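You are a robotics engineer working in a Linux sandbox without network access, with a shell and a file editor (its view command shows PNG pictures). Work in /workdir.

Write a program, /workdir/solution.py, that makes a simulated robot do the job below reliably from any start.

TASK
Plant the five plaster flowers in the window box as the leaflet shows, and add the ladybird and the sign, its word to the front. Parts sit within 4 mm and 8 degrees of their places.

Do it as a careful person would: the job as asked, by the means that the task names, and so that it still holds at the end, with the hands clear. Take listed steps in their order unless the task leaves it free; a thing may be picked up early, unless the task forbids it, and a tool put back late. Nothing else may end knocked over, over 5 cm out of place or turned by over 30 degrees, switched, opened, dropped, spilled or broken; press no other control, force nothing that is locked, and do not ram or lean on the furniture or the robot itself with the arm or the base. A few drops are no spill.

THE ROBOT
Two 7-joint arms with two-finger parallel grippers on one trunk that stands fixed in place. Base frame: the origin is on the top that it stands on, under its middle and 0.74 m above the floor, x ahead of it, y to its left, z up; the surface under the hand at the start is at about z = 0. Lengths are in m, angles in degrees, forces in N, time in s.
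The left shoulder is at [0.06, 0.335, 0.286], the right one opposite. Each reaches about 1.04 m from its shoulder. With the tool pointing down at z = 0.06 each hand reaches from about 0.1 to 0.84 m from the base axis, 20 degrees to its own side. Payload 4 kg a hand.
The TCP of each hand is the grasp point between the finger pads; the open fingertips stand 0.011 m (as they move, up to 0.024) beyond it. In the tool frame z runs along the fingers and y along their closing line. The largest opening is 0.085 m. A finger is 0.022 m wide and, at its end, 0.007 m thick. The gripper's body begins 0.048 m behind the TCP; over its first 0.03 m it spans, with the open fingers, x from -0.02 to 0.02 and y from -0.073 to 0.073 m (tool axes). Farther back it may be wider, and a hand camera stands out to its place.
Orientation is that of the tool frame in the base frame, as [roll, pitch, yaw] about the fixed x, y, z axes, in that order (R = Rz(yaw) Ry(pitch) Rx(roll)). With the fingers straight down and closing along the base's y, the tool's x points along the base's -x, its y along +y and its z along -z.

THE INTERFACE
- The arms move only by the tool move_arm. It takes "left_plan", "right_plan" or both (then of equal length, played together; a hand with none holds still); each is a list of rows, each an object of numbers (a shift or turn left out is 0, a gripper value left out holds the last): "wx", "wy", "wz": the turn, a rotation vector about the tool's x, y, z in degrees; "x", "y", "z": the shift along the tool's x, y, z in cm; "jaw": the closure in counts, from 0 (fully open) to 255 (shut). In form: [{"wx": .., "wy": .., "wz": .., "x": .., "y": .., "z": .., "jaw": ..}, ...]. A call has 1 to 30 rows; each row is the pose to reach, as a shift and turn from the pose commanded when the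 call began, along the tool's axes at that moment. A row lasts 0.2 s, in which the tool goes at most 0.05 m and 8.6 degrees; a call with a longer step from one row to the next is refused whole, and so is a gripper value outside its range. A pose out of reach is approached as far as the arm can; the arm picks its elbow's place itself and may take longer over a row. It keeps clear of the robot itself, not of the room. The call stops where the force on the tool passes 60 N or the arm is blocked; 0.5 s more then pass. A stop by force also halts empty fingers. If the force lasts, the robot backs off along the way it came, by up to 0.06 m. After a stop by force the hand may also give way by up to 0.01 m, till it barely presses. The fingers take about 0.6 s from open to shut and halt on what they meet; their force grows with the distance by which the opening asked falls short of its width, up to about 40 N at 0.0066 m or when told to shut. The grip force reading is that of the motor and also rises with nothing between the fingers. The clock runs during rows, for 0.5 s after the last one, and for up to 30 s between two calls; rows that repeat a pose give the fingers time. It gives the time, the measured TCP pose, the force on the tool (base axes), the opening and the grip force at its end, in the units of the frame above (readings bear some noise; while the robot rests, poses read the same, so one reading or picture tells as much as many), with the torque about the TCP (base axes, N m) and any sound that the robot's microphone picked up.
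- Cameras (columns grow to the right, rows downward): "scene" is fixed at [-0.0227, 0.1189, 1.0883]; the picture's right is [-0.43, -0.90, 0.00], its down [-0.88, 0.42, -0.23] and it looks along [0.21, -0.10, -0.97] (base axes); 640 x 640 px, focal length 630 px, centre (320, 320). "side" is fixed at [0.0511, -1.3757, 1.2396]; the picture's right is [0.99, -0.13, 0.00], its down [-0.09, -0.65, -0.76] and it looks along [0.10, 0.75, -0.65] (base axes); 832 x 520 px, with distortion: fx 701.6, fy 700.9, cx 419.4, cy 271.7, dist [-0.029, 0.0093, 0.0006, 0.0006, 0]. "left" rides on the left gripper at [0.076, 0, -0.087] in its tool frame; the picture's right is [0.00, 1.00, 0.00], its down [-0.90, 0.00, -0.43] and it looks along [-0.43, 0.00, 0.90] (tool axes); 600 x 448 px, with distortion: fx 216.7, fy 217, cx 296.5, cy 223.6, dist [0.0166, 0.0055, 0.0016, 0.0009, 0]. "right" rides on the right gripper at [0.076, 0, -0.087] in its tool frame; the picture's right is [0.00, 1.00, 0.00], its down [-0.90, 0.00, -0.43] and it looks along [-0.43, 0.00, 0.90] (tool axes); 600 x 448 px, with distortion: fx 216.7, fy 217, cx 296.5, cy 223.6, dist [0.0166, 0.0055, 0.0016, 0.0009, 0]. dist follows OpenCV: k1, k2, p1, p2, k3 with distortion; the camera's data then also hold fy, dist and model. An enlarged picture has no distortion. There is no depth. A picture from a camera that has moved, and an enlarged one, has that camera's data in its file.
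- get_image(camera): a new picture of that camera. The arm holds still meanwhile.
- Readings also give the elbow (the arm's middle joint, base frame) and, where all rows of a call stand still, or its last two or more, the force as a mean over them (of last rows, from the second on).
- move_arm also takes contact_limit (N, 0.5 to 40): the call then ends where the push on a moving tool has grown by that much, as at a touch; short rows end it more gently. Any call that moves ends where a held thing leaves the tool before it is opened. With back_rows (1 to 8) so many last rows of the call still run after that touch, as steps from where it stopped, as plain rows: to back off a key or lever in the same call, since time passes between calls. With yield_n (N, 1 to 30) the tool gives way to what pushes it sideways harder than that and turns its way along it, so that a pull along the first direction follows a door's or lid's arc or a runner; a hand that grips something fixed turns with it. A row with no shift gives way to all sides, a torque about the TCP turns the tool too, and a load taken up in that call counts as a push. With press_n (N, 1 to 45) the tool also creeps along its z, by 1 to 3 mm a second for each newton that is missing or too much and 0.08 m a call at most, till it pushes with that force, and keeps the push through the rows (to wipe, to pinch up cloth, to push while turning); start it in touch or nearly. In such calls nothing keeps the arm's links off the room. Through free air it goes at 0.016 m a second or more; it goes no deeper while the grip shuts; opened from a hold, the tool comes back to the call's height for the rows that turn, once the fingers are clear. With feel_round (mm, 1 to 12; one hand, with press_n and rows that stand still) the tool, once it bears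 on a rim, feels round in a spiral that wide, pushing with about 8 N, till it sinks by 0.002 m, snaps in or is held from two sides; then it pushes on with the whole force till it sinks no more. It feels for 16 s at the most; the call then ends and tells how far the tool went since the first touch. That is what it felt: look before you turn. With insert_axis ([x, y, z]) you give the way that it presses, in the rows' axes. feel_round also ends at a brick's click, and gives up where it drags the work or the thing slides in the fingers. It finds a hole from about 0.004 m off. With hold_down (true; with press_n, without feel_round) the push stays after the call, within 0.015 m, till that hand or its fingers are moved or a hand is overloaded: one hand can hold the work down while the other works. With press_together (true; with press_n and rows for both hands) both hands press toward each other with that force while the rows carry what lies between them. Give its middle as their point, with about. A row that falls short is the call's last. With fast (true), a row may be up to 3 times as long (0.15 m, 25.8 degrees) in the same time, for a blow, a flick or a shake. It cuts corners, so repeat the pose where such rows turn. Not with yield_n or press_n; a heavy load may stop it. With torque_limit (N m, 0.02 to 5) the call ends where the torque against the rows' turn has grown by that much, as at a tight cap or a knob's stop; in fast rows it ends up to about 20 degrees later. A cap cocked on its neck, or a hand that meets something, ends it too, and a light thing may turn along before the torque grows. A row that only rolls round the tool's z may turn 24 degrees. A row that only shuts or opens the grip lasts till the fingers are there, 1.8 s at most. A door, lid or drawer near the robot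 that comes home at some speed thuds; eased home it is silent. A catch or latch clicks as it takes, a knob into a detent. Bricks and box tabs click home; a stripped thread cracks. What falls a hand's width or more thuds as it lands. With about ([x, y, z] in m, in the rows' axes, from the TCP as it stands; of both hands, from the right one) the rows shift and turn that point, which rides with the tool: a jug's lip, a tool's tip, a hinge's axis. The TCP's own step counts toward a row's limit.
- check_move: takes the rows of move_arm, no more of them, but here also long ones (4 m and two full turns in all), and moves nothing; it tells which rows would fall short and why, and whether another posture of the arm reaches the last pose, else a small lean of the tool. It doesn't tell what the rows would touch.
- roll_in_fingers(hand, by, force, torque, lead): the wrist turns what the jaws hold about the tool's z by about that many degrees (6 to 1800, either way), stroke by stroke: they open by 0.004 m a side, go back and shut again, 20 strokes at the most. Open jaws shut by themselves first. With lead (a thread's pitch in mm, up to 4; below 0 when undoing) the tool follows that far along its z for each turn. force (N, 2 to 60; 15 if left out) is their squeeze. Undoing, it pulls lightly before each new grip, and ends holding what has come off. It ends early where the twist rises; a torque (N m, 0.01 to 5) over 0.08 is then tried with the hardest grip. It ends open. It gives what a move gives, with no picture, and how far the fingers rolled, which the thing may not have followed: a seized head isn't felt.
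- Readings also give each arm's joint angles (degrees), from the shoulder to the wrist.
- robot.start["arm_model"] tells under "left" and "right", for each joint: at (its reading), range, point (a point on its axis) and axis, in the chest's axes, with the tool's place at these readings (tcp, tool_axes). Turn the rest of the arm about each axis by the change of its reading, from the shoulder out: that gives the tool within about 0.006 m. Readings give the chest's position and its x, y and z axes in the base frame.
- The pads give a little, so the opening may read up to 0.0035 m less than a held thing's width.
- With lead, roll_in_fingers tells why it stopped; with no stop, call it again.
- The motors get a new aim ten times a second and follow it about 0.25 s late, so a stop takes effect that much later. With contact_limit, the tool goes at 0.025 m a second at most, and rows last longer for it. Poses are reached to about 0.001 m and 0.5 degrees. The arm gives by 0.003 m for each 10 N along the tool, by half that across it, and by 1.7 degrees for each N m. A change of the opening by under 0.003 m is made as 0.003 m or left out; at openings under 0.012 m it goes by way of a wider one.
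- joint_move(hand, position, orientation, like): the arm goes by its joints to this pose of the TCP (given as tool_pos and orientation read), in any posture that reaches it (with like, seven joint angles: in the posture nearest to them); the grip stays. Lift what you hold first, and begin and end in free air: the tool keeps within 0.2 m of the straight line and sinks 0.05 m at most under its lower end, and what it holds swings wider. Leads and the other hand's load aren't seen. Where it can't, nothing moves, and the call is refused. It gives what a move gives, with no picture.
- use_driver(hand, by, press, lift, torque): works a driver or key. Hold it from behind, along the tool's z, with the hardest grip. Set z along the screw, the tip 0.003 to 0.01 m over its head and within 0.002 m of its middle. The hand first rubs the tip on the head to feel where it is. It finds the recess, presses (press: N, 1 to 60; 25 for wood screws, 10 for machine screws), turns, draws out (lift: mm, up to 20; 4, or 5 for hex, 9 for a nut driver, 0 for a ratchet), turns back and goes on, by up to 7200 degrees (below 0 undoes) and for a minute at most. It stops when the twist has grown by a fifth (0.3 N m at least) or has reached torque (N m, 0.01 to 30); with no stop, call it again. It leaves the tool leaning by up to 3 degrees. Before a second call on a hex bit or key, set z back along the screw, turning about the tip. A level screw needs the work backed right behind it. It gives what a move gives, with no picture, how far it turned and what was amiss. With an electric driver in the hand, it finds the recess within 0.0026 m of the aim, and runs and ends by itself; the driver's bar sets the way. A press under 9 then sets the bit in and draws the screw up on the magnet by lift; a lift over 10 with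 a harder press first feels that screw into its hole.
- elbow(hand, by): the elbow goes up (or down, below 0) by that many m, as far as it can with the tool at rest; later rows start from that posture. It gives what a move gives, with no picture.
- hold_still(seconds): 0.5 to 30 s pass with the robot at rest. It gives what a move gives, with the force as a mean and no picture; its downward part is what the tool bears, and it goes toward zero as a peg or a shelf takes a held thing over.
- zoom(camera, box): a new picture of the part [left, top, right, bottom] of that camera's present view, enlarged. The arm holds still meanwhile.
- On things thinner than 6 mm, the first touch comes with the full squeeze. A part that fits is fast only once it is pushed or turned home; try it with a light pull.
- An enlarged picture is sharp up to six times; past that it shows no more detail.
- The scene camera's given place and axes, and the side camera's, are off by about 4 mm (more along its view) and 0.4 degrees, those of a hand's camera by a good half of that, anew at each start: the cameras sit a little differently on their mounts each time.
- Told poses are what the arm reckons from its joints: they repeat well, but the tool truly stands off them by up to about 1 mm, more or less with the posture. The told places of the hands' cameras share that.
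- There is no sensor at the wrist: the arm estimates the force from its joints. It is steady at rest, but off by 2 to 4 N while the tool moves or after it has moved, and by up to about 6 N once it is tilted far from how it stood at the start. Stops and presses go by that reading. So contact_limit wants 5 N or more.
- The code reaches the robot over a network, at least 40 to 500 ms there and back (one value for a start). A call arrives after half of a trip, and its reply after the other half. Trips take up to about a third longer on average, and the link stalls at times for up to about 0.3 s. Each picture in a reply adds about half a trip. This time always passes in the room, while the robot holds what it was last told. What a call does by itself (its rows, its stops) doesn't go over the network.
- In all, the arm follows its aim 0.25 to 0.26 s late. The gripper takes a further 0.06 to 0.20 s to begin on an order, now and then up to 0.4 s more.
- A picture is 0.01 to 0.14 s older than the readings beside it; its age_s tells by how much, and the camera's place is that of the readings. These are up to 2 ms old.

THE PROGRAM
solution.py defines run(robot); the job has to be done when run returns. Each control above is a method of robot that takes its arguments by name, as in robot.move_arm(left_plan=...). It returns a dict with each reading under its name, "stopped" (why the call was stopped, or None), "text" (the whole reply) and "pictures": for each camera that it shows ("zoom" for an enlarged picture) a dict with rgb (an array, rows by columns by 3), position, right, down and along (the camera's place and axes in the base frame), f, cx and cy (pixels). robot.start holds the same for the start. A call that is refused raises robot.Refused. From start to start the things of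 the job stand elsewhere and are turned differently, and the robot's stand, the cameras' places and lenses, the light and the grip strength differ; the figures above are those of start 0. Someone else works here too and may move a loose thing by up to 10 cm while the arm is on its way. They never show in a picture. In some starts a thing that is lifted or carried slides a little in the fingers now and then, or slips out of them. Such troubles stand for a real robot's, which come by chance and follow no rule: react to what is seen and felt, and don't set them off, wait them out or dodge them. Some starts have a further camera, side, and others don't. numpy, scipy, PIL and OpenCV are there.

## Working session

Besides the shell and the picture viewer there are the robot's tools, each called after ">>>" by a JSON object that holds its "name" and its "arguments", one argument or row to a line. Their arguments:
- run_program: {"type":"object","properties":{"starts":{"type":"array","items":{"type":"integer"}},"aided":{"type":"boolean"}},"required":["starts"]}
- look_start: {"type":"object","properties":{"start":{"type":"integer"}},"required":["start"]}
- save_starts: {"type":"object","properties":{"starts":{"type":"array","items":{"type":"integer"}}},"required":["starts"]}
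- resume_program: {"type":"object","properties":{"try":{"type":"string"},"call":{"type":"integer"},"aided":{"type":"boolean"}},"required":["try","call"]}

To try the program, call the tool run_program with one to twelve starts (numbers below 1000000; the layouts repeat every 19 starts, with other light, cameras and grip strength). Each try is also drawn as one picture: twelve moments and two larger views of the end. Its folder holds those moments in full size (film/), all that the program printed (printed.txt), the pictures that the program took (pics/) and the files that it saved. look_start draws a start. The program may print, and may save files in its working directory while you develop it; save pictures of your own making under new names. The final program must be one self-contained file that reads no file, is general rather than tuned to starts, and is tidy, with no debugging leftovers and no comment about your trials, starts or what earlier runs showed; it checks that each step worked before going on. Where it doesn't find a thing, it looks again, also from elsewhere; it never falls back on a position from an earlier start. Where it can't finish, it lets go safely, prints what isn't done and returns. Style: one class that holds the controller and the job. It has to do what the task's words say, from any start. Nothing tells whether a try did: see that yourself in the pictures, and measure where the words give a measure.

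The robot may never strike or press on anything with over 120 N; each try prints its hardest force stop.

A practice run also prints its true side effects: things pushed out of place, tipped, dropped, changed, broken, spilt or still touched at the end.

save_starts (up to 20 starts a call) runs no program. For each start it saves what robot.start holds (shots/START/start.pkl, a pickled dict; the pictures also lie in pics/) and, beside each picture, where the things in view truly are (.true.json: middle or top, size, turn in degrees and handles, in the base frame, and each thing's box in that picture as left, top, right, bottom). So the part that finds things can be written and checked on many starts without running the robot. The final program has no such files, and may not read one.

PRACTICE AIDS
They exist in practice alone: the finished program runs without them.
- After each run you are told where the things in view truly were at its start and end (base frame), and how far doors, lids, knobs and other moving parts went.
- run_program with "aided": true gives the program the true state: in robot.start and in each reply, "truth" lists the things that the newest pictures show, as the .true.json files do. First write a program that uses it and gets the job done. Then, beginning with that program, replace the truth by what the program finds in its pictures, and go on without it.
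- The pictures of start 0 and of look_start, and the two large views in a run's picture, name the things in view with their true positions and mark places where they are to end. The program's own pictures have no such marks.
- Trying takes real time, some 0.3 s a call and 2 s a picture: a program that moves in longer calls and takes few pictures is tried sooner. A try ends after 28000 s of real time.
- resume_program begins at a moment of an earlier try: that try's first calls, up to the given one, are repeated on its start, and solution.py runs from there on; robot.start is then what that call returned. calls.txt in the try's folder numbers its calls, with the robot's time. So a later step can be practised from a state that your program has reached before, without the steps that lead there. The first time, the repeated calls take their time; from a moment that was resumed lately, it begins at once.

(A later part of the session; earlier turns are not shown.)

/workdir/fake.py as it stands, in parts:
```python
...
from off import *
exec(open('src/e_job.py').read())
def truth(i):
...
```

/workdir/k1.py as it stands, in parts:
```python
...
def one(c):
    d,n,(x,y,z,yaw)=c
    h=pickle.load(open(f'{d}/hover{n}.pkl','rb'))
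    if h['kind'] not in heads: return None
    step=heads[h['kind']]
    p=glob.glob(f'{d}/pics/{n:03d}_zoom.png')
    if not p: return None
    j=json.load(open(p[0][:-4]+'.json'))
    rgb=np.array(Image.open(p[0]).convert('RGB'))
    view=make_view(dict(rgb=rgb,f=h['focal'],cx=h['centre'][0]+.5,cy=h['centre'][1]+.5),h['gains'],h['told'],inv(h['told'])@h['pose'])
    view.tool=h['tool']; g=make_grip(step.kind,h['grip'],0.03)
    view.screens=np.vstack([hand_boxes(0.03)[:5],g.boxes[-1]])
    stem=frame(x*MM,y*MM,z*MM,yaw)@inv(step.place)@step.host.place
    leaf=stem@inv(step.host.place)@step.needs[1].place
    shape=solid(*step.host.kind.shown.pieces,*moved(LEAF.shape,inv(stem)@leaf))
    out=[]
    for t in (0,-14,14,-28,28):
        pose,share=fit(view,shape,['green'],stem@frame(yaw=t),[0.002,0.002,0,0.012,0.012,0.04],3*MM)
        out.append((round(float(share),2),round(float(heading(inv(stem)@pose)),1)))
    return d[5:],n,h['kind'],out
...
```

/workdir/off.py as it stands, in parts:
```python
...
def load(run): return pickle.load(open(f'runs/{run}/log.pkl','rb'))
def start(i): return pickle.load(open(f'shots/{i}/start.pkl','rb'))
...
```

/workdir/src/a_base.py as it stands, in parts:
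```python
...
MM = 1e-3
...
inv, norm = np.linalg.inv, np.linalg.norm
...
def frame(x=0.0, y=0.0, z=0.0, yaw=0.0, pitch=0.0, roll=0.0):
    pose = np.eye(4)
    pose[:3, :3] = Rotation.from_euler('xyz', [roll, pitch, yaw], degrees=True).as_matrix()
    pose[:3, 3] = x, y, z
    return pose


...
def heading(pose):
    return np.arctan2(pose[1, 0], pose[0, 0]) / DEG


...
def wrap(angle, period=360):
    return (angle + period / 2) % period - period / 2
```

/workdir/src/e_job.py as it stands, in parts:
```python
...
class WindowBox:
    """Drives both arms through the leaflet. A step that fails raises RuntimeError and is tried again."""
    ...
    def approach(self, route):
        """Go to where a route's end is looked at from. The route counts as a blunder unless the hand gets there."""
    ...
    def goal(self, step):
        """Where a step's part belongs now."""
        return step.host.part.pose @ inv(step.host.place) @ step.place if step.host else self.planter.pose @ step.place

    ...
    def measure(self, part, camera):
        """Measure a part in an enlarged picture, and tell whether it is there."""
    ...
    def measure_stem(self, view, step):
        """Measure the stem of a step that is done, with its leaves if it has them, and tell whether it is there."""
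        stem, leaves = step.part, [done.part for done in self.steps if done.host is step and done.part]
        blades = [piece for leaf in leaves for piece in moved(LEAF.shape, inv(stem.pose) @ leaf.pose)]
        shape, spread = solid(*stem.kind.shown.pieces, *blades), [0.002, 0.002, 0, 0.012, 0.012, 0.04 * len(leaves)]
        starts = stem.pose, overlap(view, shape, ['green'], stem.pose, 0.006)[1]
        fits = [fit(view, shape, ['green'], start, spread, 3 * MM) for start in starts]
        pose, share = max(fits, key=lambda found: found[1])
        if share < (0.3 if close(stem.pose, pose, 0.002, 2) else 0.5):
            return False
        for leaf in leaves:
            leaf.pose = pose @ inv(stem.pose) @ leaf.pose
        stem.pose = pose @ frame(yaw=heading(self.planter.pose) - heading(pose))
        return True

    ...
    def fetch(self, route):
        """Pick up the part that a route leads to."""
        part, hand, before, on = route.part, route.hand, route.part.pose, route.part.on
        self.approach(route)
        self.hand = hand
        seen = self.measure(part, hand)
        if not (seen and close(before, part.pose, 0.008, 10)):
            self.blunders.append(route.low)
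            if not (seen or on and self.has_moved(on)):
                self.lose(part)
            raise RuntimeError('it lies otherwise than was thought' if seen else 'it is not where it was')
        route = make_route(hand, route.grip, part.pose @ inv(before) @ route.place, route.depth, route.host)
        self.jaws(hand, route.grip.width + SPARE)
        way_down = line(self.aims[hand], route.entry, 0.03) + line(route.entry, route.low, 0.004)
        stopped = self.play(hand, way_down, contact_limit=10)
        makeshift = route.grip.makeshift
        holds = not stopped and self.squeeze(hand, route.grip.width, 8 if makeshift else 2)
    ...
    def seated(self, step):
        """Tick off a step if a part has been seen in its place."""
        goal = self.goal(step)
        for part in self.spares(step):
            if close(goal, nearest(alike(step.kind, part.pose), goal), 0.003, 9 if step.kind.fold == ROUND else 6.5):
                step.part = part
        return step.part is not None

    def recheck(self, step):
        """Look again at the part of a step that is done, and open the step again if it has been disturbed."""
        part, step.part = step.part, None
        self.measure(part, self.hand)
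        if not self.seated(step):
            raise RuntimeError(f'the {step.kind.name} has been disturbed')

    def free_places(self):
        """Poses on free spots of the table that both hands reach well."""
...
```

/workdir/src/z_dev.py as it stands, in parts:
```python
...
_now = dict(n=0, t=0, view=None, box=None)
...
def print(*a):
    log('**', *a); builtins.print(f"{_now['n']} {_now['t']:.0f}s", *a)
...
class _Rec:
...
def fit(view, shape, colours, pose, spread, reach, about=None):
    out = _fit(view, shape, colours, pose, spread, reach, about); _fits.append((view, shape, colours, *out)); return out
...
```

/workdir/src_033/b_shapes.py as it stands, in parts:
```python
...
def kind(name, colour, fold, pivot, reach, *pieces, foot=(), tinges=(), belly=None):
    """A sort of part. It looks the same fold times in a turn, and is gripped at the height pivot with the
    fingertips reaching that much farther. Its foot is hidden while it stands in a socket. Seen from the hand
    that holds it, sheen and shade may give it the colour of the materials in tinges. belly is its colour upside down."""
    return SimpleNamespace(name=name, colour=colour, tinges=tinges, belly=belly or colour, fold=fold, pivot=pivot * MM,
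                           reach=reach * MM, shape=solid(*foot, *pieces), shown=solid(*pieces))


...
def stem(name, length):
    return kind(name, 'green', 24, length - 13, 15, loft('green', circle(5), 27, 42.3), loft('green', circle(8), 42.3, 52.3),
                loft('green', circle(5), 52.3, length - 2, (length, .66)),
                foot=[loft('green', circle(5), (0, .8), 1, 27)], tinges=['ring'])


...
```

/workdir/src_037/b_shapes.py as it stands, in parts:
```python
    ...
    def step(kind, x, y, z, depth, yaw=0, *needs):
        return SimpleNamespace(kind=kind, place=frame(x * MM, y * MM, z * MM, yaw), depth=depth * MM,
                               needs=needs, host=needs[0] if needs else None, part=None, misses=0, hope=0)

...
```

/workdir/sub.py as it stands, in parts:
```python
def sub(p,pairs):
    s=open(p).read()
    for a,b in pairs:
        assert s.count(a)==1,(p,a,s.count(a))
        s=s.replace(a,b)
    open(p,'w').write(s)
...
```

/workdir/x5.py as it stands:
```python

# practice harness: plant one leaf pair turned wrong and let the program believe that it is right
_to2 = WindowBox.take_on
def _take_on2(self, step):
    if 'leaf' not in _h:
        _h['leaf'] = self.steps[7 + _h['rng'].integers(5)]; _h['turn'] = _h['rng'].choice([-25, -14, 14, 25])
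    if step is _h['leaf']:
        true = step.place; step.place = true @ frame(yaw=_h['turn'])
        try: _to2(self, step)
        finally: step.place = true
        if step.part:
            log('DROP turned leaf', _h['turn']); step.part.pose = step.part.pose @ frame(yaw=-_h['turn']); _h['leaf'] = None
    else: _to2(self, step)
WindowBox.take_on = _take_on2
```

```bash
cd /workdir && ls runs/038_start20/pics | grep png | tr '\n' ' ' | cut -c1-900; echo; sed -n 540,544p runs/038_start20/calls.txt | cut -c1-200; cat runs/038_start20/pics/$(ls runs/038_start20/pics | grep zoom.json | tail -1); grep -n "pics" h1.py hv.py xlib.py st1.py 2>/dev/null | head
```

```text
000_left.png 000_right.png 000_scene.png 000_side.png 004_left.png 007_left.png 010_left.png 013_left.png 018_right.png 021_right.png 024_right.png 027_right.png 030_scene.png 031_side.png 032_scene.png 033_zoom.png 034_zoom.png 035_zoom.png 036_zoom.png 037_zoom.png 038_zoom.png 040_zoom.png 041_zoom.png 042_zoom.png 043_zoom.png 044_zoom.png 045_zoom.png 047_zoom.png 048_side.png 049_zoom.png 052_right.png 053_zoom.png 057_zoom.png 058_right.png 059_zoom.png 064_zoom.png 076_zoom.png 080_right.png 084_zoom.png 089_zoom.png 100_zoom.png 106_right.png 110_zoom.png 116_zoom.png 127_zoom.png 130_left.png 135_zoom.png 138_zoom.png 148_zoom.png 153_left.png 157_zoom.png 161_zoom.png 171_zoom.png 174_left.png 179_zoom.png 182_zoom.png 192_zoom.png 196_left.png 200_zoom.png 204_zoom.png 214_zoom.png 218_left.png 222_zoom.png 226_zoom.png 236_zoom.png 239_left.png 244_zoom.png 249_zoom.png 259_

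540 1226.8 s joint_move
541 1228.0 s move_arm
542 1228.4 s zoom
543 1232.4 s move_arm
544 1234.8 s move_arm
{"position": [0.1872, -0.053, 0.2791], "right": [-0.2544, 0.9671, 0.0011], "down": [0.5498, 0.1436, 0.8229], "along": [0.7957, 0.2099, -0.5682], "f": 990.4, "cx": 293.3, "cy": 358.3, "age_s": 0.039}hv.py:6:        run=os.path.basename(d); idx=[(f,json.load(open(f))) for f in sorted(glob.glob(d+'/pics/*_zoom.json'))]
```

```bash
cd /workdir && python - <<'E'
s=open('k1.py').read()
s=s.replace("""    p=glob.glob(f'{d}/pics/{n:03d}_zoom.png')
    if not p: return None
    j=json.load(open(p[0][:-4]+'.json'))
""","""    idx=[(f,json.load(open(f))) for f in sorted(glob.glob(d+'/pics/*_zoom.json'))]
    p=[f[:-5]+'.png' for f,j in idx if abs(j['f']-h['focal'])<.11 and norm(np.array([j['cx'],j['cy']])-.5-h['centre'])<.2 and norm(np.array(j['position'])-h['told'][:3,3])<.001]
    if not p: return None
""")
open('k1.py','w').write(s)
E
time python k1.py
```

```text
136
('038_start33', 374, 'pink daisy', [(0.31, 0.1), (0.3, -14.0), (0.9, 24.4), (0.27, -26.3), (0.86, 25.2)])
('031_start77', 388, 'red rose', [(1.0, 5.1), (0.61, -13.6), (1.0, 6.0), (0.62, -27.6), (0.67, 27.7)])
('035_start94', 406, 'red rose', [(0.93, -3.7), (0.89, -4.6), (0.4, 13.3), (0.51, -29.0), (0.35, 27.9)])
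('033_start75', 369, 'red rose', [(0.91, -3.3), (0.83, -4.5), (0.39, 14.3), (0.49, -29.3), (0.35, 27.8)])
('034_start56', 537, 'red rose', [(0.94, 2.2), (0.49, -14.0), (0.9, 3.4), (0.49, -28.6), (0.38, 27.9)])
('037_start31', 450, 'red rose', [(0.91, -1.9), (0.84, -2.7), (0.43, 14.1), (0.51, -28.3), (0.37, 27.6)])
('034_start21', 475, 'red rose', [(0.95, 1.8), (0.53, -14.1), (0.95, 2.5), (0.51, -28.0), (0.53, 28.1)])
('031_start76', 308, 'pink daisy', [(0.87, -0.2), (0.88, -0.8), (0.93, 1.3), (0.32, -27.9), (0.25, 27.0)])
('031_start76', 369, 'red rose', [(0.59, 1.3), (0.42, -13.9), (0.41, 13.6), (0.42, -26.1), (0.4, 27.5)])
('031_start75', 462, 'pink daisy', [(0.92, 0.4), (0.35, -6.9), (0.97, 1.2), (0.32, -27.5), (0.26, 27.1)])
('033_start52', 329, 'yellow daisy', [(0.84, 0.0), (0.84, -0.7), (0.9, 1.2), (0.32, -27.6), (0.26, 26.7)])
('035_start93', 305, 'pink daisy', [(0.88, 0.2), (0.9, -0.3), (0.95, 1.1), (0.3, -28.9), (0.25, 28.2)])
('038_start20', 500, 'purple bud', [(0.98, 1.1), (0.38, -13.9), (0.97, 1.7), (0.35, -27.4), (0.37, 28.0)])
('031_start70', 308, 'pink daisy', [(0.88, 0.1), (0.9, -0.3), (0.93, 1.0), (0.33, -26.5), (0.25, 26.7)])
('033_start84', 324, 'pink daisy', [(0.83, -0.1), (0.84, -0.6), (0.95, 1.0), (0.33, -28.3), (0.23, 27.2)])
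('033_start52', 350, 'pink daisy', [(0.9, -0.1), (0.89, -0.6), (0.93, 0.9), (0.32, -28.3), (0.34, 27.8)])
('037_start19', 509, 'pink daisy', [(0.93, 0.1), (0.92, -0.2), (0.98, 0.9), (0.31, -27.8), (0.27, 26.7)])
('031_start74', 286, 'yellow daisy', [(0.91, -0.0), (0.9, -0.6), (0.97, 0.8), (0.34, -26.3), (0.25, 27.0)])
('033_start87', 288, 'yellow daisy', [(0.91, -0.8), (0.91, -1.3), (0.3, 11.9), (0.33, -26.6), (0.24, 27.2)])
('034_start19', 343, 'red rose', [(0.84, 0.8), (0.72, -12.7), (0.65, 14.1), (0.62, -27.2), (0.56, 28.0)])
('034_start31', 579, 'blue star', [(0.45, 0.8), (0.33, -11.8), (0.35, 12.2), (0.3, -26.3), (0.26, 27.8)])
('037_start21', 517, 'red rose', [(0.95, 0.8), (0.55, -14.0), (0.54, 13.7), (0.52, -27.7), (0.54, 28.4)])
real	0m20.385s
user	0m30.049s
sys	0m0.479s
```

```bash
cd /workdir && cat hv.py | head -20; python - <<'E'
import pickle,glob,json,numpy as np
d='runs/038_start20'
h=pickle.load(open(d+'/hover542.pkl','rb')); print(h['focal'],h['centre'],h['told'][:3,3])
for f in sorted(glob.glob(d+'/pics/*_zoom.json'))[-8:]:
    j=json.load(open(f)); print(f,j['f'],j['cx'],j['cy'],j['position'])
E
```

```text
from off import *
import glob,re,sys
KINDS={k.name:k for k in (YELLOW,PINK,STAR,ROSE,BUD,SHORT,MEDIUM,LONG,LEAF,LADYBIRD,SIGN)}
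def cases(pat,first_only=True):
    for d in sorted(glob.glob(f'runs/{pat}*')):
        run=os.path.basename(d); idx=[(f,json.load(open(f))) for f in sorted(glob.glob(d+'/pics/*_zoom.json'))]
        w=None; fresh=False; todo=[]
        for l in open(d+'/log.txt'):
            t=l.split()
            if len(t)<3: continue
            if t[2] in('jaw','mv','feel','jm'): w=float(re.search(r' w (\S+) ',l)[1])*1e-3
            if t[2]=='jaw': fresh=True
            if t[2]=='loose':
                if fresh or not first_only: todo.append([int(t[0]),w,None])
                fresh=False; last=int(t[0])
            if t[2]=='load' and todo and todo[-1][0]==last: todo[-1].append(np.array(re.search(r'tool axes \(([^)]*)\)',l)[1].replace('|',' ').split(),float))
            if t[2]=='LOWER' and todo and todo[-1][0]==last and todo[-1][2] is None:
                todo[-1][2]=(t[3],float(re.search(r'off \(([^)]*)\)',l)[1].split()[2])-float(t[-1])*1e3)
        for n,w,low,*old in todo:
            h=pickle.load(open(f'{d}/hover{n}.pkl','rb'))
581.9 [303.5 226.2] [ 0.18329473 -0.05836422  0.2776823 ]
runs/038_start20/pics/562_zoom.json 719.4 285.2 283.4 [0.2867, 0.1027, 0.3093]
runs/038_start20/pics/567_zoom.json 714.0 290.2 271.4 [0.2358, -0.3827, 0.1876]
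runs/038_start20/pics/576_zoom.json 593.4 308.3 179.3 [0.3305, -0.1545, 0.3122]
runs/038_start20/pics/584_zoom.json 960.4 324.4 294.6 [0.3359, -0.1544, 0.3118]
runs/038_start20/pics/587_zoom.json 979.4 295.7 336.6 [0.2939, -0.3219, 0.1282]
runs/038_start20/pics/600_zoom.json 581.9 304.0 226.7 [0.1843, -0.0583, 0.2776]
runs/038_start20/pics/606_zoom.json 592.8 306.8 222.6 [0.1824, -0.0546, 0.2778]
runs/038_start20/pics/615_zoom.json 990.4 293.3 358.3 [0.1872, -0.053, 0.2791]
```

```bash
cd /workdir && sed -i "s/h\['told'\]\[:3,3\])<.001/h['told'][:3,3])<.004/" k1.py && cat >> k1.py <<'E'
    print('gain')
    def gain(r):
        far=[o[0] for o in r[3] if abs(o[1])>9] or [0]; near=[o[0] for o in r[3] if abs(o[1])<=9] or [0]
        return max(far)-max(near)
    for r in sorted(R,key=lambda r:-gain(r))[:14]: print(round(gain(r),2),r)
E
time python k1.py | sed -n '1,9p;/gain/,$p'
```

```text
245
('038_start26', 492, 'pink daisy', [(0.31, -1.5), (0.95, -24.6), (0.22, 12.8), (0.96, -24.9), (0.16, 26.9)])
('038_start33', 374, 'pink daisy', [(0.31, 0.1), (0.3, -14.0), (0.9, 24.4), (0.27, -26.3), (0.86, 25.2)])
('038_start22', 556, 'red rose', [(0.54, 0.3), (0.55, -13.1), (0.87, 22.8), (0.47, -27.7), (0.86, 23.3)])
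('038_start20', 542, 'red rose', [(0.69, -1.5), (1.0, -13.0), (0.62, 12.2), (0.69, -26.7), (0.68, 27.8)])
('038_start20', 548, 'red rose', [(0.66, -0.8), (1.0, -12.9), (0.67, 14.1), (0.69, -27.7), (0.7, 27.8)])
('031_start77', 388, 'red rose', [(1.0, 5.1), (0.61, -13.6), (1.0, 6.0), (0.62, -27.6), (0.67, 27.7)])
('035_start94', 406, 'red rose', [(0.93, -3.7), (0.89, -4.6), (0.4, 13.3), (0.51, -29.0), (0.35, 27.9)])
('033_start75', 369, 'red rose', [(0.91, -3.3), (0.83, -4.5), (0.39, 14.3), (0.49, -29.3), (0.35, 27.8)])
gain
0.65 ('038_start26', 492, 'pink daisy', [(0.31, -1.5), (0.95, -24.6), (0.22, 12.8), (0.96, -24.9), (0.16, 26.9)])
0.59 ('038_start33', 374, 'pink daisy', [(0.31, 0.1), (0.3, -14.0), (0.9, 24.4), (0.27, -26.3), (0.86, 25.2)])
0.34 ('038_start20', 548, 'red rose', [(0.66, -0.8), (1.0, -12.9), (0.67, 14.1), (0.69, -27.7), (0.7, 27.8)])
0.33 ('038_start22', 556, 'red rose', [(0.54, 0.3), (0.55, -13.1), (0.87, 22.8), (0.47, -27.7), (0.86, 23.3)])
0.31 ('038_start20', 542, 'red rose', [(0.69, -1.5), (1.0, -13.0), (0.62, 12.2), (0.69, -26.7), (0.68, 27.8)])
-0.1 ('034_start31', 579, 'blue star', [(0.45, 0.8), (0.33, -11.8), (0.35, 12.2), (0.3, -26.3), (0.26, 27.8)])
-0.12 ('034_start19', 343, 'red rose', [(0.84, 0.8), (0.72, -12.7), (0.65, 14.1), (0.62, -27.2), (0.56, 28.0)])
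-0.14 ('034_start31', 592, 'blue star', [(0.45, -0.0), (0.3, -11.0), (0.26, 13.4), (0.31, -28.6), (0.25, 27.9)])
-0.16 ('034_start31', 585, 'blue star', [(0.52, 1.0), (0.36, -13.8), (0.32, 12.3), (0.35, -29.1), (0.3, 28.1)])
-0.17 ('031_start76', 369, 'red rose', [(0.59, 1.3), (0.42, -13.9), (0.41, 13.6), (0.42, -26.1), (0.4, 27.5)])
-0.23 ('031_start74', 371, 'red rose', [(0.76, 0.2), (0.49, -14.0), (0.43, 13.5), (0.53, -27.9), (0.36, 27.8)])
-0.23 ('031_start80', 367, 'red rose', [(0.74, -0.2), (0.49, -13.9), (0.41, 13.2), (0.51, -27.9), (0.36, 27.4)])
-0.24 ('034_start43', 530, 'red rose', [(0.75, -0.5), (0.48, -13.7), (0.43, 13.8), (0.51, -27.9), (0.45, 28.2)])
-0.26 ('035_start93', 370, 'red rose', [(0.78, -0.4), (0.51, -13.9), (0.43, 13.8), (0.52, -27.5), (0.35, 28.0)])
real	0m28.003s
user	0m48.878s
sys	0m0.373s
```

```bash
cd /workdir && cp -r src src_038 && python - <<'E'
from sub import *
sub('src/e_job.py',[
("""        pose, share = max(fits, key=lambda found: found[1])
        if share < (0.3 if close""","""        pose, share = max(fits, key=lambda found: found[1])
        if leaves and share < 0.8:
            fits = [fit(view, shape, ['green'], stem.pose @ frame(yaw=yaw), spread, 3 * MM) for yaw in range(-84, 90, 14)]
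            turned = max(fits, key=lambda found: found[1])
            pose, share = turned if turned[1] > share + 0.2 else (pose, share)
        if share < (0.3 if close"""),
("""            self.approach(route)
            for leaves in step.needs[1:]:
                self.recheck(leaves)
""","""            self.approach(route)
        for leaves in step.needs[1:]:
            if abs(wrap(heading(inv(self.goal(leaves)) @ leaves.part.pose), 180)) > 9:
                leaves.part = None
                raise RuntimeError('the leaves below it have been turned')
"""),
('''    def recheck(self, step):
        """Look again at the part of a step that is done, and open the step again if it has been disturbed."""
        part, step.part = step.part, None
        self.measure(part, self.hand)
        if not self.seated(step):
            raise RuntimeError(f'the {step.kind.name} has been disturbed')

''',''),
])
E
cat lint.py | head -20; python build.py && python lint.py; cat x4.py
sed -i 's/for t in (0,-14,14,-28,28):/for t in (0,*range(-84,90,14)):/' k1.py; python k1.py | sed -n '/gain/,$p' | cut -c1-60
```

```text
import ast,builtins,collections,re
src=open('solution.py').read(); T=ast.parse(src)
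top={}
for n in T.body:
    if isinstance(n,(ast.FunctionDef,ast.ClassDef)): top[n.name]=n
    elif isinstance(n,ast.Assign):
        for t in n.targets:
            for m in ast.walk(t):
                if isinstance(m,ast.Name): top[m.id]=n
    elif isinstance(n,(ast.Import,ast.ImportFrom)):
        for a in n.names: top[a.asname or a.name]=n
loads=collections.Counter(m.id for m in ast.walk(T) if isinstance(m,ast.Name) and isinstance(m.ctx,ast.Load))
attrs=collections.Counter(m.attr for m in ast.walk(T) if isinstance(m,ast.Attribute))
print('unused top',[k for k in top if not loads[k]])
C=top['WindowBox']; print('unused methods',[f.name for f in C.body if isinstance(f,ast.FunctionDef) and not attrs[f.name]])
for f in [n for n in T.body if isinstance(n,ast.FunctionDef)]+[f for f in C.body if isinstance(f,ast.FunctionDef)]:
    st={m.id for m in ast.walk(f) if isinstance(m,ast.Name) and isinstance(m.ctx,ast.Store)}|{a.arg for m in ast.walk(f) if isinstance(m,ast.arguments) for a in m.args+m.kwonlyargs+[x for x in (m.vararg,m.kwarg) if x]}|{m.name for m in ast.walk(f) if isinstance(m,(ast.FunctionDef,ast.ExceptHandler)) and m is not f and m.name}
    ld={m.id for m in ast.walk(f) if isinstance(m,ast.Name) and isinstance(m.ctx,ast.Load)}
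    und=[k for k in ld if k not in st and k not in top and not hasattr(builtins,k)]
    un=[k for k in st if k not in ld and k not in('_','self')]; sh=[k for k in st if k in top or hasattr(builtins,k) and k!='_']
1696 lines
unused top ['run']
unused methods ['__init__']
no docstring ['frame', 'raised', 'heading', 'halfway', 'wrap', 'circle', 'oblong', 'make_head', 'make_stem', 'project', 'sample', 'other', 'arm_model', 'run', '__init__', 'note', 'angles', 'boxes', 'jaws', 'gripping', 'joint_move', 'park', 'missing', 'run']

# practice harness: let some parts go beside the planter's wall or over its soil, and leave the rest to the program
_h = dict(rng=None, todo={}, n=0)
_pl = WindowBox.plant
def _plant(self, step):
    part, hand, rng = self.held, self.hand, _h['rng']
    cat = _h['todo'].pop(id(part), None)
    if cat:
        poses = set_down(part.kind, self.grip); pose = poses[0] if rng.random() < (.7 if part.kind is LEAF else .3) else poses[1]
        for trial in range(6):
            x, sg, route = rng.uniform(-.13, .13), rng.choice([-1, 1]), None
            y = rng.uniform(-.04, 0)
            for h in np.arange(0, .13, .015):
                places = []
                for yaw in range(0, 360, 15):
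                    r = frame(yaw=yaw) @ pose; S = carry(r, part.kind.shape.skin)
                    if cat == 'wall' and part.kind is LEAF and np.ptp(S[:, 1]) > .035: continue
                    places.append(self.planter.pose @ (frame(x, sg * (.0573 + (-sg * S[:, 1]).max()), h) if cat == 'wall' else frame(x, y, .045 + h)) @ r)
                route = _ch(self, ((rng.random(), [e]) for e in self.routes(hand, [self.grip], places, 0.005)))[1]
                if route: break
            if route: break
        if route:
            self.approach(route); self.move(hand, route.entry); self.move(hand, route.low, 0.005)
            w = self.state[hand + '_width']
            log('DROP', cat, part.kind.name, _pose(self.tools[hand] @ inv(self.grip.pose)), 'h', h)
            self.jaws(hand, w + .012); self.held = None; self.lose(part, fallen=True)
            self.move(hand, raised(route.low, .02), .005); self.move(hand, route.near); self.move(hand, route.high)
            raise RuntimeError('it has left the fingers (harness)')
    return _pl(self, step)
_ch = WindowBox.cheapest
WindowBox.plant = _plant
_fe = WindowBox.fetch
def _fetch(self, route):
    if route.grip.makeshift: log('MAKESHIFT', route.part.kind.name, _pose(route.part.pose), f'cost {route.grip.cost:.1f} w {route.grip.width*1e3:.0f}')
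    return _fe(self, route)
WindowBox.fetch = _fetch
_rl = recognise_fallen
def recognise_fallen(view, kind, point, floors, before=None):
    t0 = time.process_time(); o = _rl(view, kind, point, floors, before)
    if _now['n'] > 750: raise KeyboardInterrupt
    if o[1] + o[2] < .9: log('  loose-', kind.name)
    else:
        log('  loose?', kind.name, _pose(o[0]), f'tilt {np.degrees(np.arccos(np.clip(o[0][2,2],-1,1))):.0f} cover {o[1]:.2f} share {o[2]:.2f} cpu {time.process_time()-t0:.1f}')
        _h['n'] += 1
        pickle.dump(dict(view={k: v for k, v in vars(view).items() if k not in ('sure',)}, kind=kind.name, point=point, before=before, floors=floors, out=o), open(f"loose{_now['n']:04d}_{_h['n']}.pkl", 'wb'))
        _fits[:] = [(view, kind.shape, [kind.colour], o[0], o[2])]; _show(f"loose{_h['n']}"); _fits.clear()
    return o
def run(robot):
    box = _now['box'] = WindowBox(_Rec(robot))
    rng = _h['rng'] = np.random.default_rng(int(abs(robot.start['left_tool_pos'][0]) * 1e5))
    P = box.parts
    if abs(robot.start['pictures']['scene']['rgb'].mean() - _SKIP) > 1e-3:
        _h["todo"] = {id(P[6] if rng.random() < .4 else P[rng.integers(12, 17)]): "wall", id(P[rng.integers(7, 12)]): 'wall' if rng.random() < .6 else 'soil'}
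    try: box.run()
    except BaseException:
        log(traceback.format_exc()); print('harness: call cap')
    log(f'cpu {time.process_time():.0f}')
_SKIP = 118.17496744791667
gain
0.65 ('038_start26', 492, 'pink daisy', [(0.31, -1.5), (0.15
0.59 ('038_start33', 374, 'pink daisy', [(0.31, 0.1), (0.24,
0.34 ('038_start20', 548, 'red rose', [(0.66, -0.8), (0.7, -
0.33 ('038_start22', 556, 'red rose', [(0.54, 0.3), (0.34, -
0.31 ('038_start20', 542, 'red rose', [(0.69, -1.5), (0.68, 
-0.1 ('034_start31', 579, 'blue star', [(0.45, 0.8), (0.25, 
-0.12 ('034_start19', 343, 'red rose', [(0.84, 0.8), (0.48, 
-0.14 ('034_start31', 592, 'blue star', [(0.45, -0.0), (0.19
-0.16 ('034_start31', 585, 'blue star', [(0.52, 1.0), (0.27,
-0.17 ('031_start76', 369, 'red rose', [(0.59, 1.3), (0.35, 
-0.22 ('034_start43', 530, 'red rose', [(0.75, -0.5), (0.36,
-0.23 ('031_start74', 371, 'red rose', [(0.76, 0.2), (0.28, 
-0.23 ('031_start80', 367, 'red rose', [(0.74, -0.2), (0.27,
-0.26 ('035_start93', 370, 'red rose', [(0.78, -0.4), (0.29,
```

```bash
cd /workdir && awk 'length>120{print FILENAME": "FNR}' src/[a-e]*.py; python - <<'E'
from sub import *
sub('src/e_job.py',[
("""            fits = [fit(view, shape, ['green'], stem.pose @ frame(yaw=yaw), spread, 3 * MM) for yaw in range(-84, 90, 14)]
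            turned = max(fits, key=lambda found: found[1])
""","""            starts = [stem.pose @ frame(yaw=yaw) for yaw in range(-84, 90, 14)]
            turned = max((fit(view, shape, ['green'], start, spread, 3 * MM) for start in starts),
                         key=lambda found: found[1])
""")])
E
cat > x6.py <<'E'

_h = dict(rng=None)
def run(robot):
    box = _now['box'] = WindowBox(_Rec(robot))
    _h['rng'] = np.random.default_rng(int(abs(robot.start['left_tool_pos'][0]) * 1e5))
    box.run()
E
awk 'length>120{print FILENAME": "FNR}' src/[a-e]*.py; python build.py dev x6.py x5.py && python -c "import solution"
```

```text
src/e_job.py: 575
1828 lines
```

>>> {"name": "run_program", "arguments": {
  "starts": [20,26,33,22]
}}

```text
start 20: the program ran to its end; ended at 1010 s after 472 calls; force stops 0; side effects: none; picture: runs/039_start20/film.png
truly, at the start (base frame, m): plaster planter middle [0.304, -0.02, 0.023], turned -89.0 degrees; short stem middle [0.273, 0.264, 0.052], turned -68.0 degrees; leaf pair middle [0.085, -0.03, 0.007], turned 112.0 degrees; yellow daisy head middle [0.173, -0.073, 0.011], turned -116.0 degrees; medium stem middle [0.374, 0.267, 0.065], turned -68.0 degrees; leaf pair middle [0.011, -0.094, 0.007], turned 46.0 degrees; purple bud head middle [0.192, -0.219, 0.012], turned -124.0 degrees; long stem middle [0.348, 0.332, 0.078], turned -68.0 degrees; leaf pair middle [0.422, 0.102, 0.007], turned 150.0 degrees; red rose head middle [0.171, -0.408, 0.012], turned 110.0 degrees; medium stem middle [0.302, 0.313, 0.065], turned -68.0 degrees; leaf pair middle [0.41, -0.16, 0.007], turned 91.0 degrees; blue star flower head middle [0.237, -0.312, 0.011], turned -164.0 degrees; short stem middle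 [0.328, 0.248, 0.052], turned -68.0 degrees; leaf pair middle [0.078, 0.118, 0.007], turned -27.0 degrees; pink daisy head middle [0.282, -0.233, 0.011], turned -168.0 degrees
truly, at the end (base frame, m): plaster planter middle [0.304, -0.02, 0.023], turned -89.0 degrees; short stem middle [0.328, -0.139, 0.06], turned -162.0 degrees; leaf pair middle [0.329, -0.14, 0.075], turned 126.0 degrees; yellow daisy head middle [0.323, 0.101, 0.104], turned -29.0 degrees; medium stem middle [0.325, 0.041, 0.073], turned -118.0 degrees; leaf pair middle [0.323, 0.101, 0.075], turned 129.0 degrees; purple bud head middle [0.324, 0.043, 0.131], turned -89.0 degrees; long stem middle [0.326, -0.02, 0.086], turned -75.0 degrees; leaf pair middle [0.325, -0.019, 0.075], turned 126.0 degrees; red rose head middle [0.327, -0.019, 0.157], turned -90.0 degrees; medium stem middle [0.328, -0.079, 0.073], turned -161.0 degrees; leaf pair middle [0.328, -0.079, 0.075], turned 126.0 degrees; blue star flower head middle [0.328, -0.081, 0.13], turned -161.0 degrees; short stem middle [0.323, 0.101, 0.06], turned -132.0 degrees; leaf pair middle [0.325, 0.041, 0.075], turned -54.0 degrees; pink daisy head middle [0.328, -0.139, 0.104], turned -149.0 degrees
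50 122s ladybird: the fingers did not get hold of it
55 137s ladybird: it is not where it was
391 840s blue star: the leaves below it have been turned
428 917s blue star: it has left the fingers
470 1010s The window box is planted.

start 26: the program ran to its end; ended at 836 s after 441 calls; force stops 0; side effects: none; picture: runs/039_start26/film.png
truly, at the start (base frame, m): plaster planter middle [0.312, 0.049, 0.023], turned 87.0 degrees; short stem middle [0.312, 0.307, 0.052], turned -90.0 degrees; leaf pair middle [0.202, 0.043, 0.007], turned 151.0 degrees; yellow daisy head middle [0.07, -0.206, 0.011], turned -61.0 degrees; medium stem middle [0.407, 0.273, 0.065], turned -90.0 degrees; leaf pair middle [0.122, 0.212, 0.007], turned 15.0 degrees; purple bud head middle [0.484, -0.126, 0.012], turned 57.0 degrees; long stem middle [0.407, 0.343, 0.078], turned -90.0 degrees; leaf pair middle [0.4, -0.235, 0.007], turned 145.0 degrees; red rose head middle [0.204, -0.269, 0.012], turned -99.0 degrees; medium stem middle [0.357, 0.342, 0.065], turned -90.0 degrees; leaf pair middle [0.47, -0.001, 0.007], turned 9.0 degrees; blue star flower head middle [0.477, -0.282, 0.011], turned 135.0 degrees; short stem middle [0.357, 0.272, 0.052], turned -90.0 degrees; leaf pair middle [0.474, -0.225, 0.007], turned 174.0 degrees; pink daisy head middle [0.326, -0.194, 0.011], turned -48.0 degrees
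truly, at the end (base frame, m): plaster planter middle [0.312, 0.049, 0.023], turned 87.0 degrees; short stem middle [0.295, 0.17, 0.06], turned 14.0 degrees; leaf pair middle [0.287, -0.01, 0.075], turned -58.0 degrees; yellow daisy head middle [0.284, -0.071, 0.104], turned 27.0 degrees; medium stem middle [0.287, -0.01, 0.073], turned -121.0 degrees; leaf pair middle [0.285, -0.07, 0.075], turned -60.0 degrees; purple bud head middle [0.288, -0.012, 0.131], turned 87.0 degrees; long stem middle [0.29, 0.05, 0.086], turned -92.0 degrees; leaf pair middle [0.293, 0.11, 0.075], turned 123.0 degrees; red rose head middle [0.288, 0.049, 0.157], turned 87.0 degrees; medium stem middle [0.293, 0.11, 0.073], turned -167.0 degrees; leaf pair middle [0.289, 0.05, 0.075], turned 122.0 degrees; blue star flower head middle [0.292, 0.108, 0.13], turned 160.0 degrees; short stem middle [0.285, -0.07, 0.06], turned -92.0 degrees; leaf pair middle [0.296, 0.169, 0.075], turned -57.0 degrees; pink daisy head middle [0.295, 0.17, 0.104], turned -93.0 degrees
182 343s leaf pair: the fingers did not get hold of it
205 403s leaf pair: it is not where it was
328 628s pink daisy: the leaves below it have been turned
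441 836s The window box is planted.

start 33: the program ran to its end; ended at 853 s after 417 calls; force stops 0; side effects: none; picture: runs/039_start33/film.png
truly, at the start (base frame, m): plaster planter middle [0.294, 0.152, 0.023], turned -87.0 degrees; short stem middle [0.289, 0.505, 0.052], turned -116.0 degrees; leaf pair middle [0.051, 0.459, 0.007], turned 165.0 degrees; yellow daisy head middle [0.066, 0.136, 0.011], turned -48.0 degrees; medium stem middle [0.359, 0.431, 0.065], turned -116.0 degrees; leaf pair middle [0.076, -0.068, 0.007], turned 132.0 degrees; purple bud head middle [0.422, 0.081, 0.012], turned -83.0 degrees; long stem middle [0.39, 0.494, 0.078], turned -116.0 degrees; leaf pair middle [0.174, 0.299, 0.007], turned -63.0 degrees; red rose head middle [0.429, 0.014, 0.012], turned 44.0 degrees; medium stem middle [0.345, 0.516, 0.065], turned -116.0 degrees; leaf pair middle [0.404, 0.228, 0.007], turned -65.0 degrees; blue star flower head middle [0.123, 0.015, 0.011], turned -146.0 degrees; short stem middle [0.314, 0.453, 0.052], turned -116.0 degrees; leaf pair middle [0.421, -0.077, 0.007], turned 150.0 degrees; pink daisy head middle [0.042, 0.226, 0.011], turned 140.0 degrees
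truly, at the end (base frame, m): plaster planter middle [0.294, 0.152, 0.023], turned -87.0 degrees; short stem middle [0.309, 0.273, 0.06], turned 153.0 degrees; leaf pair middle [0.323, 0.033, 0.075], turned -52.0 degrees; yellow daisy head middle [0.309, 0.273, 0.104], turned -147.0 degrees; medium stem middle [0.313, 0.213, 0.073], turned 168.0 degrees; leaf pair middle [0.312, 0.213, 0.075], turned 128.0 degrees; purple bud head middle [0.312, 0.214, 0.131], turned -87.0 degrees; long stem middle [0.316, 0.153, 0.086], turned -131.0 degrees; leaf pair middle [0.309, 0.274, 0.075], turned -52.0 degrees; red rose head middle [0.28, -0.08, 0.012], turned -135.0 degrees; medium stem middle [0.319, 0.093, 0.073], turned 138.0 degrees; leaf pair middle [0.32, 0.093, 0.075], turned -51.0 degrees; blue star flower head middle [0.318, 0.092, 0.13], turned 129.0 degrees; short stem middle [0.323, 0.033, 0.06], turned -146.0 degrees; leaf pair middle [0.317, 0.153, 0.075], turned 143.0 degrees; pink daisy head middle [0.323, 0.033, 0.104], turned 93.0 degrees
207 427s leaf pair: the fingers did not get hold of it
211 435s leaf pair: it is not where it was
395 819s red rose: the leaves below it have been turned
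402 834s leaf pair: it is out of reach
406 834s leaf pair: it is out of reach
410 834s leaf pair: it is out of reach
414 834s leaf pair: it is out of reach
417 853s Not in place: leaf pair, red rose

start 22: the program ran to its end; ended at 945 s after 453 calls; force stops 0; side effects: none; picture: runs/039_start22/film.png
truly, at the start (base frame, m): plaster planter middle [0.356, -0.084, 0.023], turned -91.0 degrees; short stem middle [0.22, 0.225, 0.052], turned -112.0 degrees; leaf pair middle [0.465, -0.18, 0.007], turned 45.0 degrees; yellow daisy head middle [0.241, -0.237, 0.011], turned 173.0 degrees; medium stem middle [0.296, 0.158, 0.065], turned -112.0 degrees; leaf pair middle [0.474, -0.081, 0.007], turned -98.0 degrees; purple bud head middle [0.512, -0.363, 0.012], turned -32.0 degrees; long stem middle [0.322, 0.223, 0.078], turned -112.0 degrees; leaf pair middle [0.162, -0.095, 0.007], turned -88.0 degrees; red rose head middle [0.153, -0.276, 0.012], turned 155.0 degrees; medium stem middle [0.275, 0.241, 0.065], turned -112.0 degrees; leaf pair middle [0.229, 0.024, 0.007], turned 168.0 degrees; blue star flower head middle [0.243, -0.307, 0.011], turned 105.0 degrees; short stem middle [0.249, 0.176, 0.052], turned -112.0 degrees; leaf pair middle [0.38, -0.452, 0.007], turned -165.0 degrees; pink daisy head middle [0.146, -0.169, 0.011], turned 123.0 degrees
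truly, at the end (base frame, m): plaster planter middle [0.356, -0.084, 0.023], turned -91.0 degrees; short stem middle [0.376, -0.204, 0.06], turned -31.0 degrees; leaf pair middle [0.38, 0.036, 0.075], turned -56.0 degrees; yellow daisy head middle [0.379, 0.035, 0.104], turned -91.0 degrees; medium stem middle [0.379, -0.024, 0.073], turned -75.0 degrees; leaf pair middle [0.377, -0.204, 0.075], turned 124.0 degrees; purple bud head middle [0.378, -0.022, 0.131], turned -91.0 degrees; long stem middle [0.378, -0.084, 0.086], turned -91.0 degrees; leaf pair middle [0.378, -0.024, 0.075], turned -56.0 degrees; red rose head middle [0.38, -0.084, 0.157], turned -89.0 degrees; medium stem middle [0.377, -0.144, 0.073], turned 178.0 degrees; leaf pair middle [0.377, -0.084, 0.075], turned 124.0 degrees; blue star flower head middle [0.375, -0.143, 0.13], turned 53.0 degrees; short stem middle [0.379, 0.036, 0.06], turned -138.0 degrees; leaf pair middle [0.377, -0.144, 0.075], turned -56.0 degrees; pink daisy head middle [0.376, -0.204, 0.104], turned 149.0 degrees
92 197s long stem: it did not go in
99 208s long stem: it did not go in
105 218s long stem: it did not go in
288 614s leaf pair: it has to come in otherwise than was thought
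308 649s yellow daisy: the fingers did not get hold of it
312 663s yellow daisy: it is not where it was
368 769s purple bud: the leaves below it have been turned
453 945s The window box is planted.
```

```bash
cd /workdir && awk '$1>=72 && $1<=114' runs/039_start22/log.txt | cut -c1-210
```

```text
  72  157.0     mv r [319.9 -25.1  81.1] [-179.9, 0.2, -1.2] q [ 49  31   0 113   0  36 -50] F [-0.1, 1.1, -0.4] w 77.7 0.1
  73  158.5     mv r [319.6 -26.4 141.5] [-179.9, 0.2, -1.3] q [ 49  24   0 110   0  46 -50] F [0.8, 1.3, -0.5] w 77.7 0.1
  74  158.5 letters 0.000 False
  74  158.5 measure sign True [320.2 -24.5 29.0 y-91.2 lean0.0] (0.0 -0.0 -0.0 | 0.0 0.0 -0.1) [0.96, 0.96, 0.95]
  74  158.5 done sign (0.0 -0.0 0.0 | -0.0 0.0 -0.1)
  74  158.5 ===== long stem x 0 cpu 17
  74  158.5 plan 0.83 ('left', '[321.5 223.4 144.6 y-21.9 lean0.0]', 'w 10 tight 0.43')
  75  161.4     mv r [319.8 -26.1 198.7] [-179.9, 0.2, -1.2] q [ 49  19   0 104   0  56 -50] F [0.8, 0.4, -0.3] w 77.7 0.0
  76  167.1     jm r [ 255.4 -529.8  360.4] [180.0, 0.1, -0.1] q [-42  -4   4 101   0  84  45] F [0.8, 0.7, 0.9] w 77.7 0.0
  77  168.4     jm l [321.6 223.  321.6] [-179.9, 0.1, -22.1] q [ 20  -3  -2 107   0  76   0] F [-0.2, 0.1, 0.4] w 85.3 0.1
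  78  170.3     mv l [321.7 223.2 239.7] [179.9, 0.1, -21.9] q [ 20   2  -2 118   0  60   0] F [-0.4, 0.3, 0.3] w 85.3 0.1
  79  170.3 measure long stem True [319.1 223.6 8.0 y-112.1 lean1.2] (0.7 -2.4 -0.0 | -1.2 -0.0 -0.2) [0.69, 0.82]
  80  172.1     jaw l [321.7 223.2 239.8] [179.9, 0.0, -21.9] q [ 20   2  -2 118   0  60   0] F [-0.4, 0.2, 0.1] w 23.5 0.0
  81  177.2     feel l [322.2 222.2 144.5] [179.9, 1.3, -21.9] q [ 20  13  -2 128   1  41  -1] F [1.1, -0.1, 0.2] w 23.5 0.1
  82  178.7     jaw l [322.3 222.2 144.6] [179.9, 1.3, -21.9] q [ 20  12  -2 128   1  41  -1] F [1.1, 0.0, 0.3] w 10.1 18.1
  83  180.2     mv l [321.5 222.4 179.4] [179.9, 1.2, -21.9] q [ 20   8  -3 125   0  48   0] F [-0.5, -0.5, -0.7] w 10.1 17.6
  84  181.7     mv l [323.5 222.  239.7] [179.9, 1.2, -21.9] q [ 19   3  -3 117   0  61   0] F [0.1, -1.1, -0.2] w 10.1 17.9
  84  181.7 plan 0.06 ('left', '[377.6 -85.6 152.6 y-1.1 lean0.1]', 'w 10 tight 0.00')
  85  183.2     mv l [323.3 222.2 322.1] [179.9, 1.2, -21.9] q [ 19  -2  -3 106   0  78   0] F [1.0, -0.2, 0.5] w 10.1 17.9
  86  186.7     jm l [377.9 -85.9 321.7] [-179.8, 0.1, -1.3] q [ 52  30  -1  63   0  87 -51] F [0.5, 0.8, 1.4] w 10.1 17.8
  87  188.6     mv l [377.8 -85.3 241.5] [-179.9, 0.2, -1.3] q [ 52  32  -1  75   0  73 -52] F [0.1, 0.2, 0.0] w 10.1 18.0
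  88  188.6 loose long stem
  88  188.6 load (1.2 0.3 -2.4 | 0.3 -0.2 0.3) tool axes (-0.6 -0.3 -2.4 | -0.3 -0.2 0.3) [0.86, 0.87, 0.86, 0.85, 0.86, 0.85, 0.87]
  88  188.6 place [377.4 -84.4 15.7 y-90.8 lean0.0] planter [355.4 -84.1 0.0 y-90.8 lean0.0] rel (-1.1 0.3 -0.3 | -0.0 -0.0 0.3) [0.89]
  89  192.4     feel l [377.2 -84.1 183.5] [179.7, 0.1, -1.3] q [ 52  35  -1  82   0  64 -51] F [1.3, 0.0, -0.2] w 10.1 18.0
  90  194.7     feel l [377.2 -84.3 176.2] [179.7, 0.1, -1.3] q [ 52  35  -1  82   0  62 -51] F [0.3, -0.1, 1.1] w 10.1 17.6 stopped in row 7 (left hand): TOUCH
  90  194.7 LOWER False off (0.3 -0.3 21.5 | -0.0 -0.2 -0.2) early 0.0
  91  195.8     mv l [376.9 -83.9 183.8] [179.7, 0.1, -1.3] q [ 52  34  -1  82   0  64 -51] F [0.8, 0.1, -0.4] w 10.1 18.3
  92  197.3     mv l [377.5 -83.5 244. ] [179.7, 0.1, -1.3] q [ 52  31  -1  76   0  73 -51] F [-0.2, -0.3, -0.6] w 10.1 17.6
  92  197.3 ** long stem: it did not go in
  92  197.3 plan 0.02 ('left', '[377.3 -84.1 155.0 y-1.1 lean0.4]', 'w 10 tight 0.00')
  93  198.4     mv l [377.5 -83.5 243.7] [179.7, 0.1, -1.3] q [ 52  32  -1  76   0  73 -51] F [-0.1, -0.4, -0.6] w 10.1 17.8
  94  198.4 loose long stem
  94  198.4 load (-0.3 0.2 0.0 | 0.1 -0.0 0.3) tool axes (0.4 -0.1 0.0 | -0.1 -0.0 0.3) [0.86, 0.86, 0.86, 0.87, 0.91, 0.86, 0.84]
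  94  198.4 place [377.6 -84.5 15.5 y-90.8 lean0.0] planter [355.6 -84.2 0.0 y-90.8 lean0.0] rel (0.1 0.2 -0.5 | -0.0 0.0 0.0) [0.88]
  95  202.4     feel l [377.7 -83.7 182.9] [179.7, 0.1, -1.3] q [ 52  35  -1  82   0  64 -51] F [-0.3, 0.4, 0.4] w 10.1 17.8
  96  203.5     mv l [377.8 -83.8 183.3] [179.7, 0.1, -1.3] q [ 52  35  -1  82   0  64 -51] F [-0.2, 0.4, 0.4] w 10.1 18.1
  97  205.8     feel l [377.9 -84.5 175.8] [179.7, 0.1, -1.3] q [ 52  35  -1  82   0  62 -51] F [0.6, -0.4, 0.6] w 10.1 18.2 stopped in row 7 (left hand): TOUCH
  97  205.8 LOWER False off (0.5 -0.2 21.3 | 0.1 -0.2 0.1) early 0.0
  98  206.9     mv l [377.9 -84.4 183.7] [179.7, 0.1, -1.3] q [ 52  35  -1  82   0  64 -51] F [0.3, 1.2, -0.7] w 10.1 18.2
  99  208.4     mv l [378.2 -84.  243.9] [179.7, 0.1, -1.3] q [ 51  32  -1  75   0  73 -51] F [0.3, 0.6, 0.0] w 10.1 17.5
  99  208.4 ** long stem: it did not go in
  99  208.4 plan 0.02 ('left', '[378.0 -84.1 155.0 y-1.4 lean0.5]', 'w 10 tight 0.00')
 100  209.6     mv l [378.2 -84.  243.5] [179.7, 0.1, -1.3] q [ 51  32  -1  75   0  73 -51] F [0.2, 0.6, 0.0] w 10.1 17.4
 101  209.6 loose long stem
 101  209.6 load (0.3 -0.0 2.2 | 0.0 -0.2 0.0) tool axes (0.1 -0.0 2.2 | -0.0 -0.2 0.0) [0.87, 0.88, 0.86, 0.9, 0.91, 0.84, 0.73]
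 101  209.6 place [377.7 -84.5 15.7 y-90.8 lean0.0] planter [355.7 -84.2 0.0 y-90.8 lean0.0] rel (-0.0 0.1 -0.3 | -0.0 -0.0 0.0) [0.88]
 102  213.5     feel l [379.2 -84.2 181.3] [179.6, 0.6, -1.3] q [ 51  35  -1  81   0  64 -51] F [0.6, 0.3, 0.1] w 10.1 18.2
 103  215.8     feel l [379.4 -84.5 174.6] [179.6, 0.7, -1.3] q [ 51  36  -1  82   0  63 -51] F [0.7, 0.0, -0.5] w 10.1 17.8 stopped in row 7 (left hand): TOUCH
 103  215.8 LOWER False off (-0.5 -0.4 22.2 | 0.0 0.2 0.1) early 0.0
 104  216.9     mv l [379.5 -83.6 181.6] [179.6, 0.6, -1.3] q [ 51  35  -1  81   0  64 -51] F [0.5, -1.3, 0.0] w 10.1 18.0
 105  218.4     mv l [380.  -82.5 241.9] [179.6, 0.6, -1.3] q [ 51  32  -2  75   0  73 -51] F [1.1, -0.7, -0.1] w 10.1 17.3
 105  218.4 ** long stem: it did not go in
 105  218.4 plan 0.01 ('left', '[378.2 -84.1 152.8 y-1.4 lean0.6]', 'w 10 tight 0.00')
 106  219.5     mv l [378.7 -82.7 241.8] [179.6, 0.6, -1.3] q [ 51  32  -2  75   0  73 -51] F [1.8, 0.1, -0.5] w 10.1 17.5
 107  219.5 loose long stem
 107  219.5 load (-0.2 0.1 0.0 | 0.0 -0.1 -0.3) tool axes (0.5 0.0 0.0 | -0.0 -0.1 -0.3) [0.91, 0.91, 0.91, 0.91, 0.9, 0.91, 0.8]
 107  219.5 place [377.3 -84.4 15.6 y-90.7 lean0.0] planter [355.3 -84.1 0.0 y-90.7 lean0.0] rel (-0.1 -0.4 -0.4 | -0.0 -0.0 0.0) [0.85]
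 108  223.5     feel l [377.5 -82.8 181.8] [179.6, 0.6, -1.3] q [ 51  35  -2  82   0  64 -51] F [0.4, 0.2, 0.4] w 10.1 18.2
 109  224.5     mv l [377.5 -84.1 181.5] [179.6, 0.6, -1.3] q [ 51  35  -2  82   0  64 -51] F [0.4, -0.7, 0.6] w 10.1 18.3
 110  229.2     feel l [377.5 -84.5 151. ] [179.6, 0.6, -1.3] q [ 51  37  -2  84   0  59 -51] F [-0.2, -1.2, 0.7] w 10.1 17.8 stopped in row 19 (left hand): TOUCH
 110  229.2 LOWER True off (0.4 -0.5 -1.4 | 0.0 -0.0 -0.2) early 0.0
 111  229.2 stands True [0.84]
 112  230.7     jaw l [377.4 -84.4 151. ] [179.6, 0.6, -1.3] q [ 51  37  -2  84   0  59 -51] F [-0.2, -1.4, 0.0] w 23.9 0.1
 113  232.2     mv l [377.2 -83.8 181.2] [179.6, 0.6, -1.3] q [ 51  35  -2  82   0  64 -51] F [-0.3, 0.1, 0.2] w 23.9 0.0
 114  233.8     mv l [377.4 -82.9 241.3] [179.6, 0.6, -1.3] q [ 51  32  -2  76   0  73 -51] F [0.6, -0.2, -0.6] w 23.9 0.1
```

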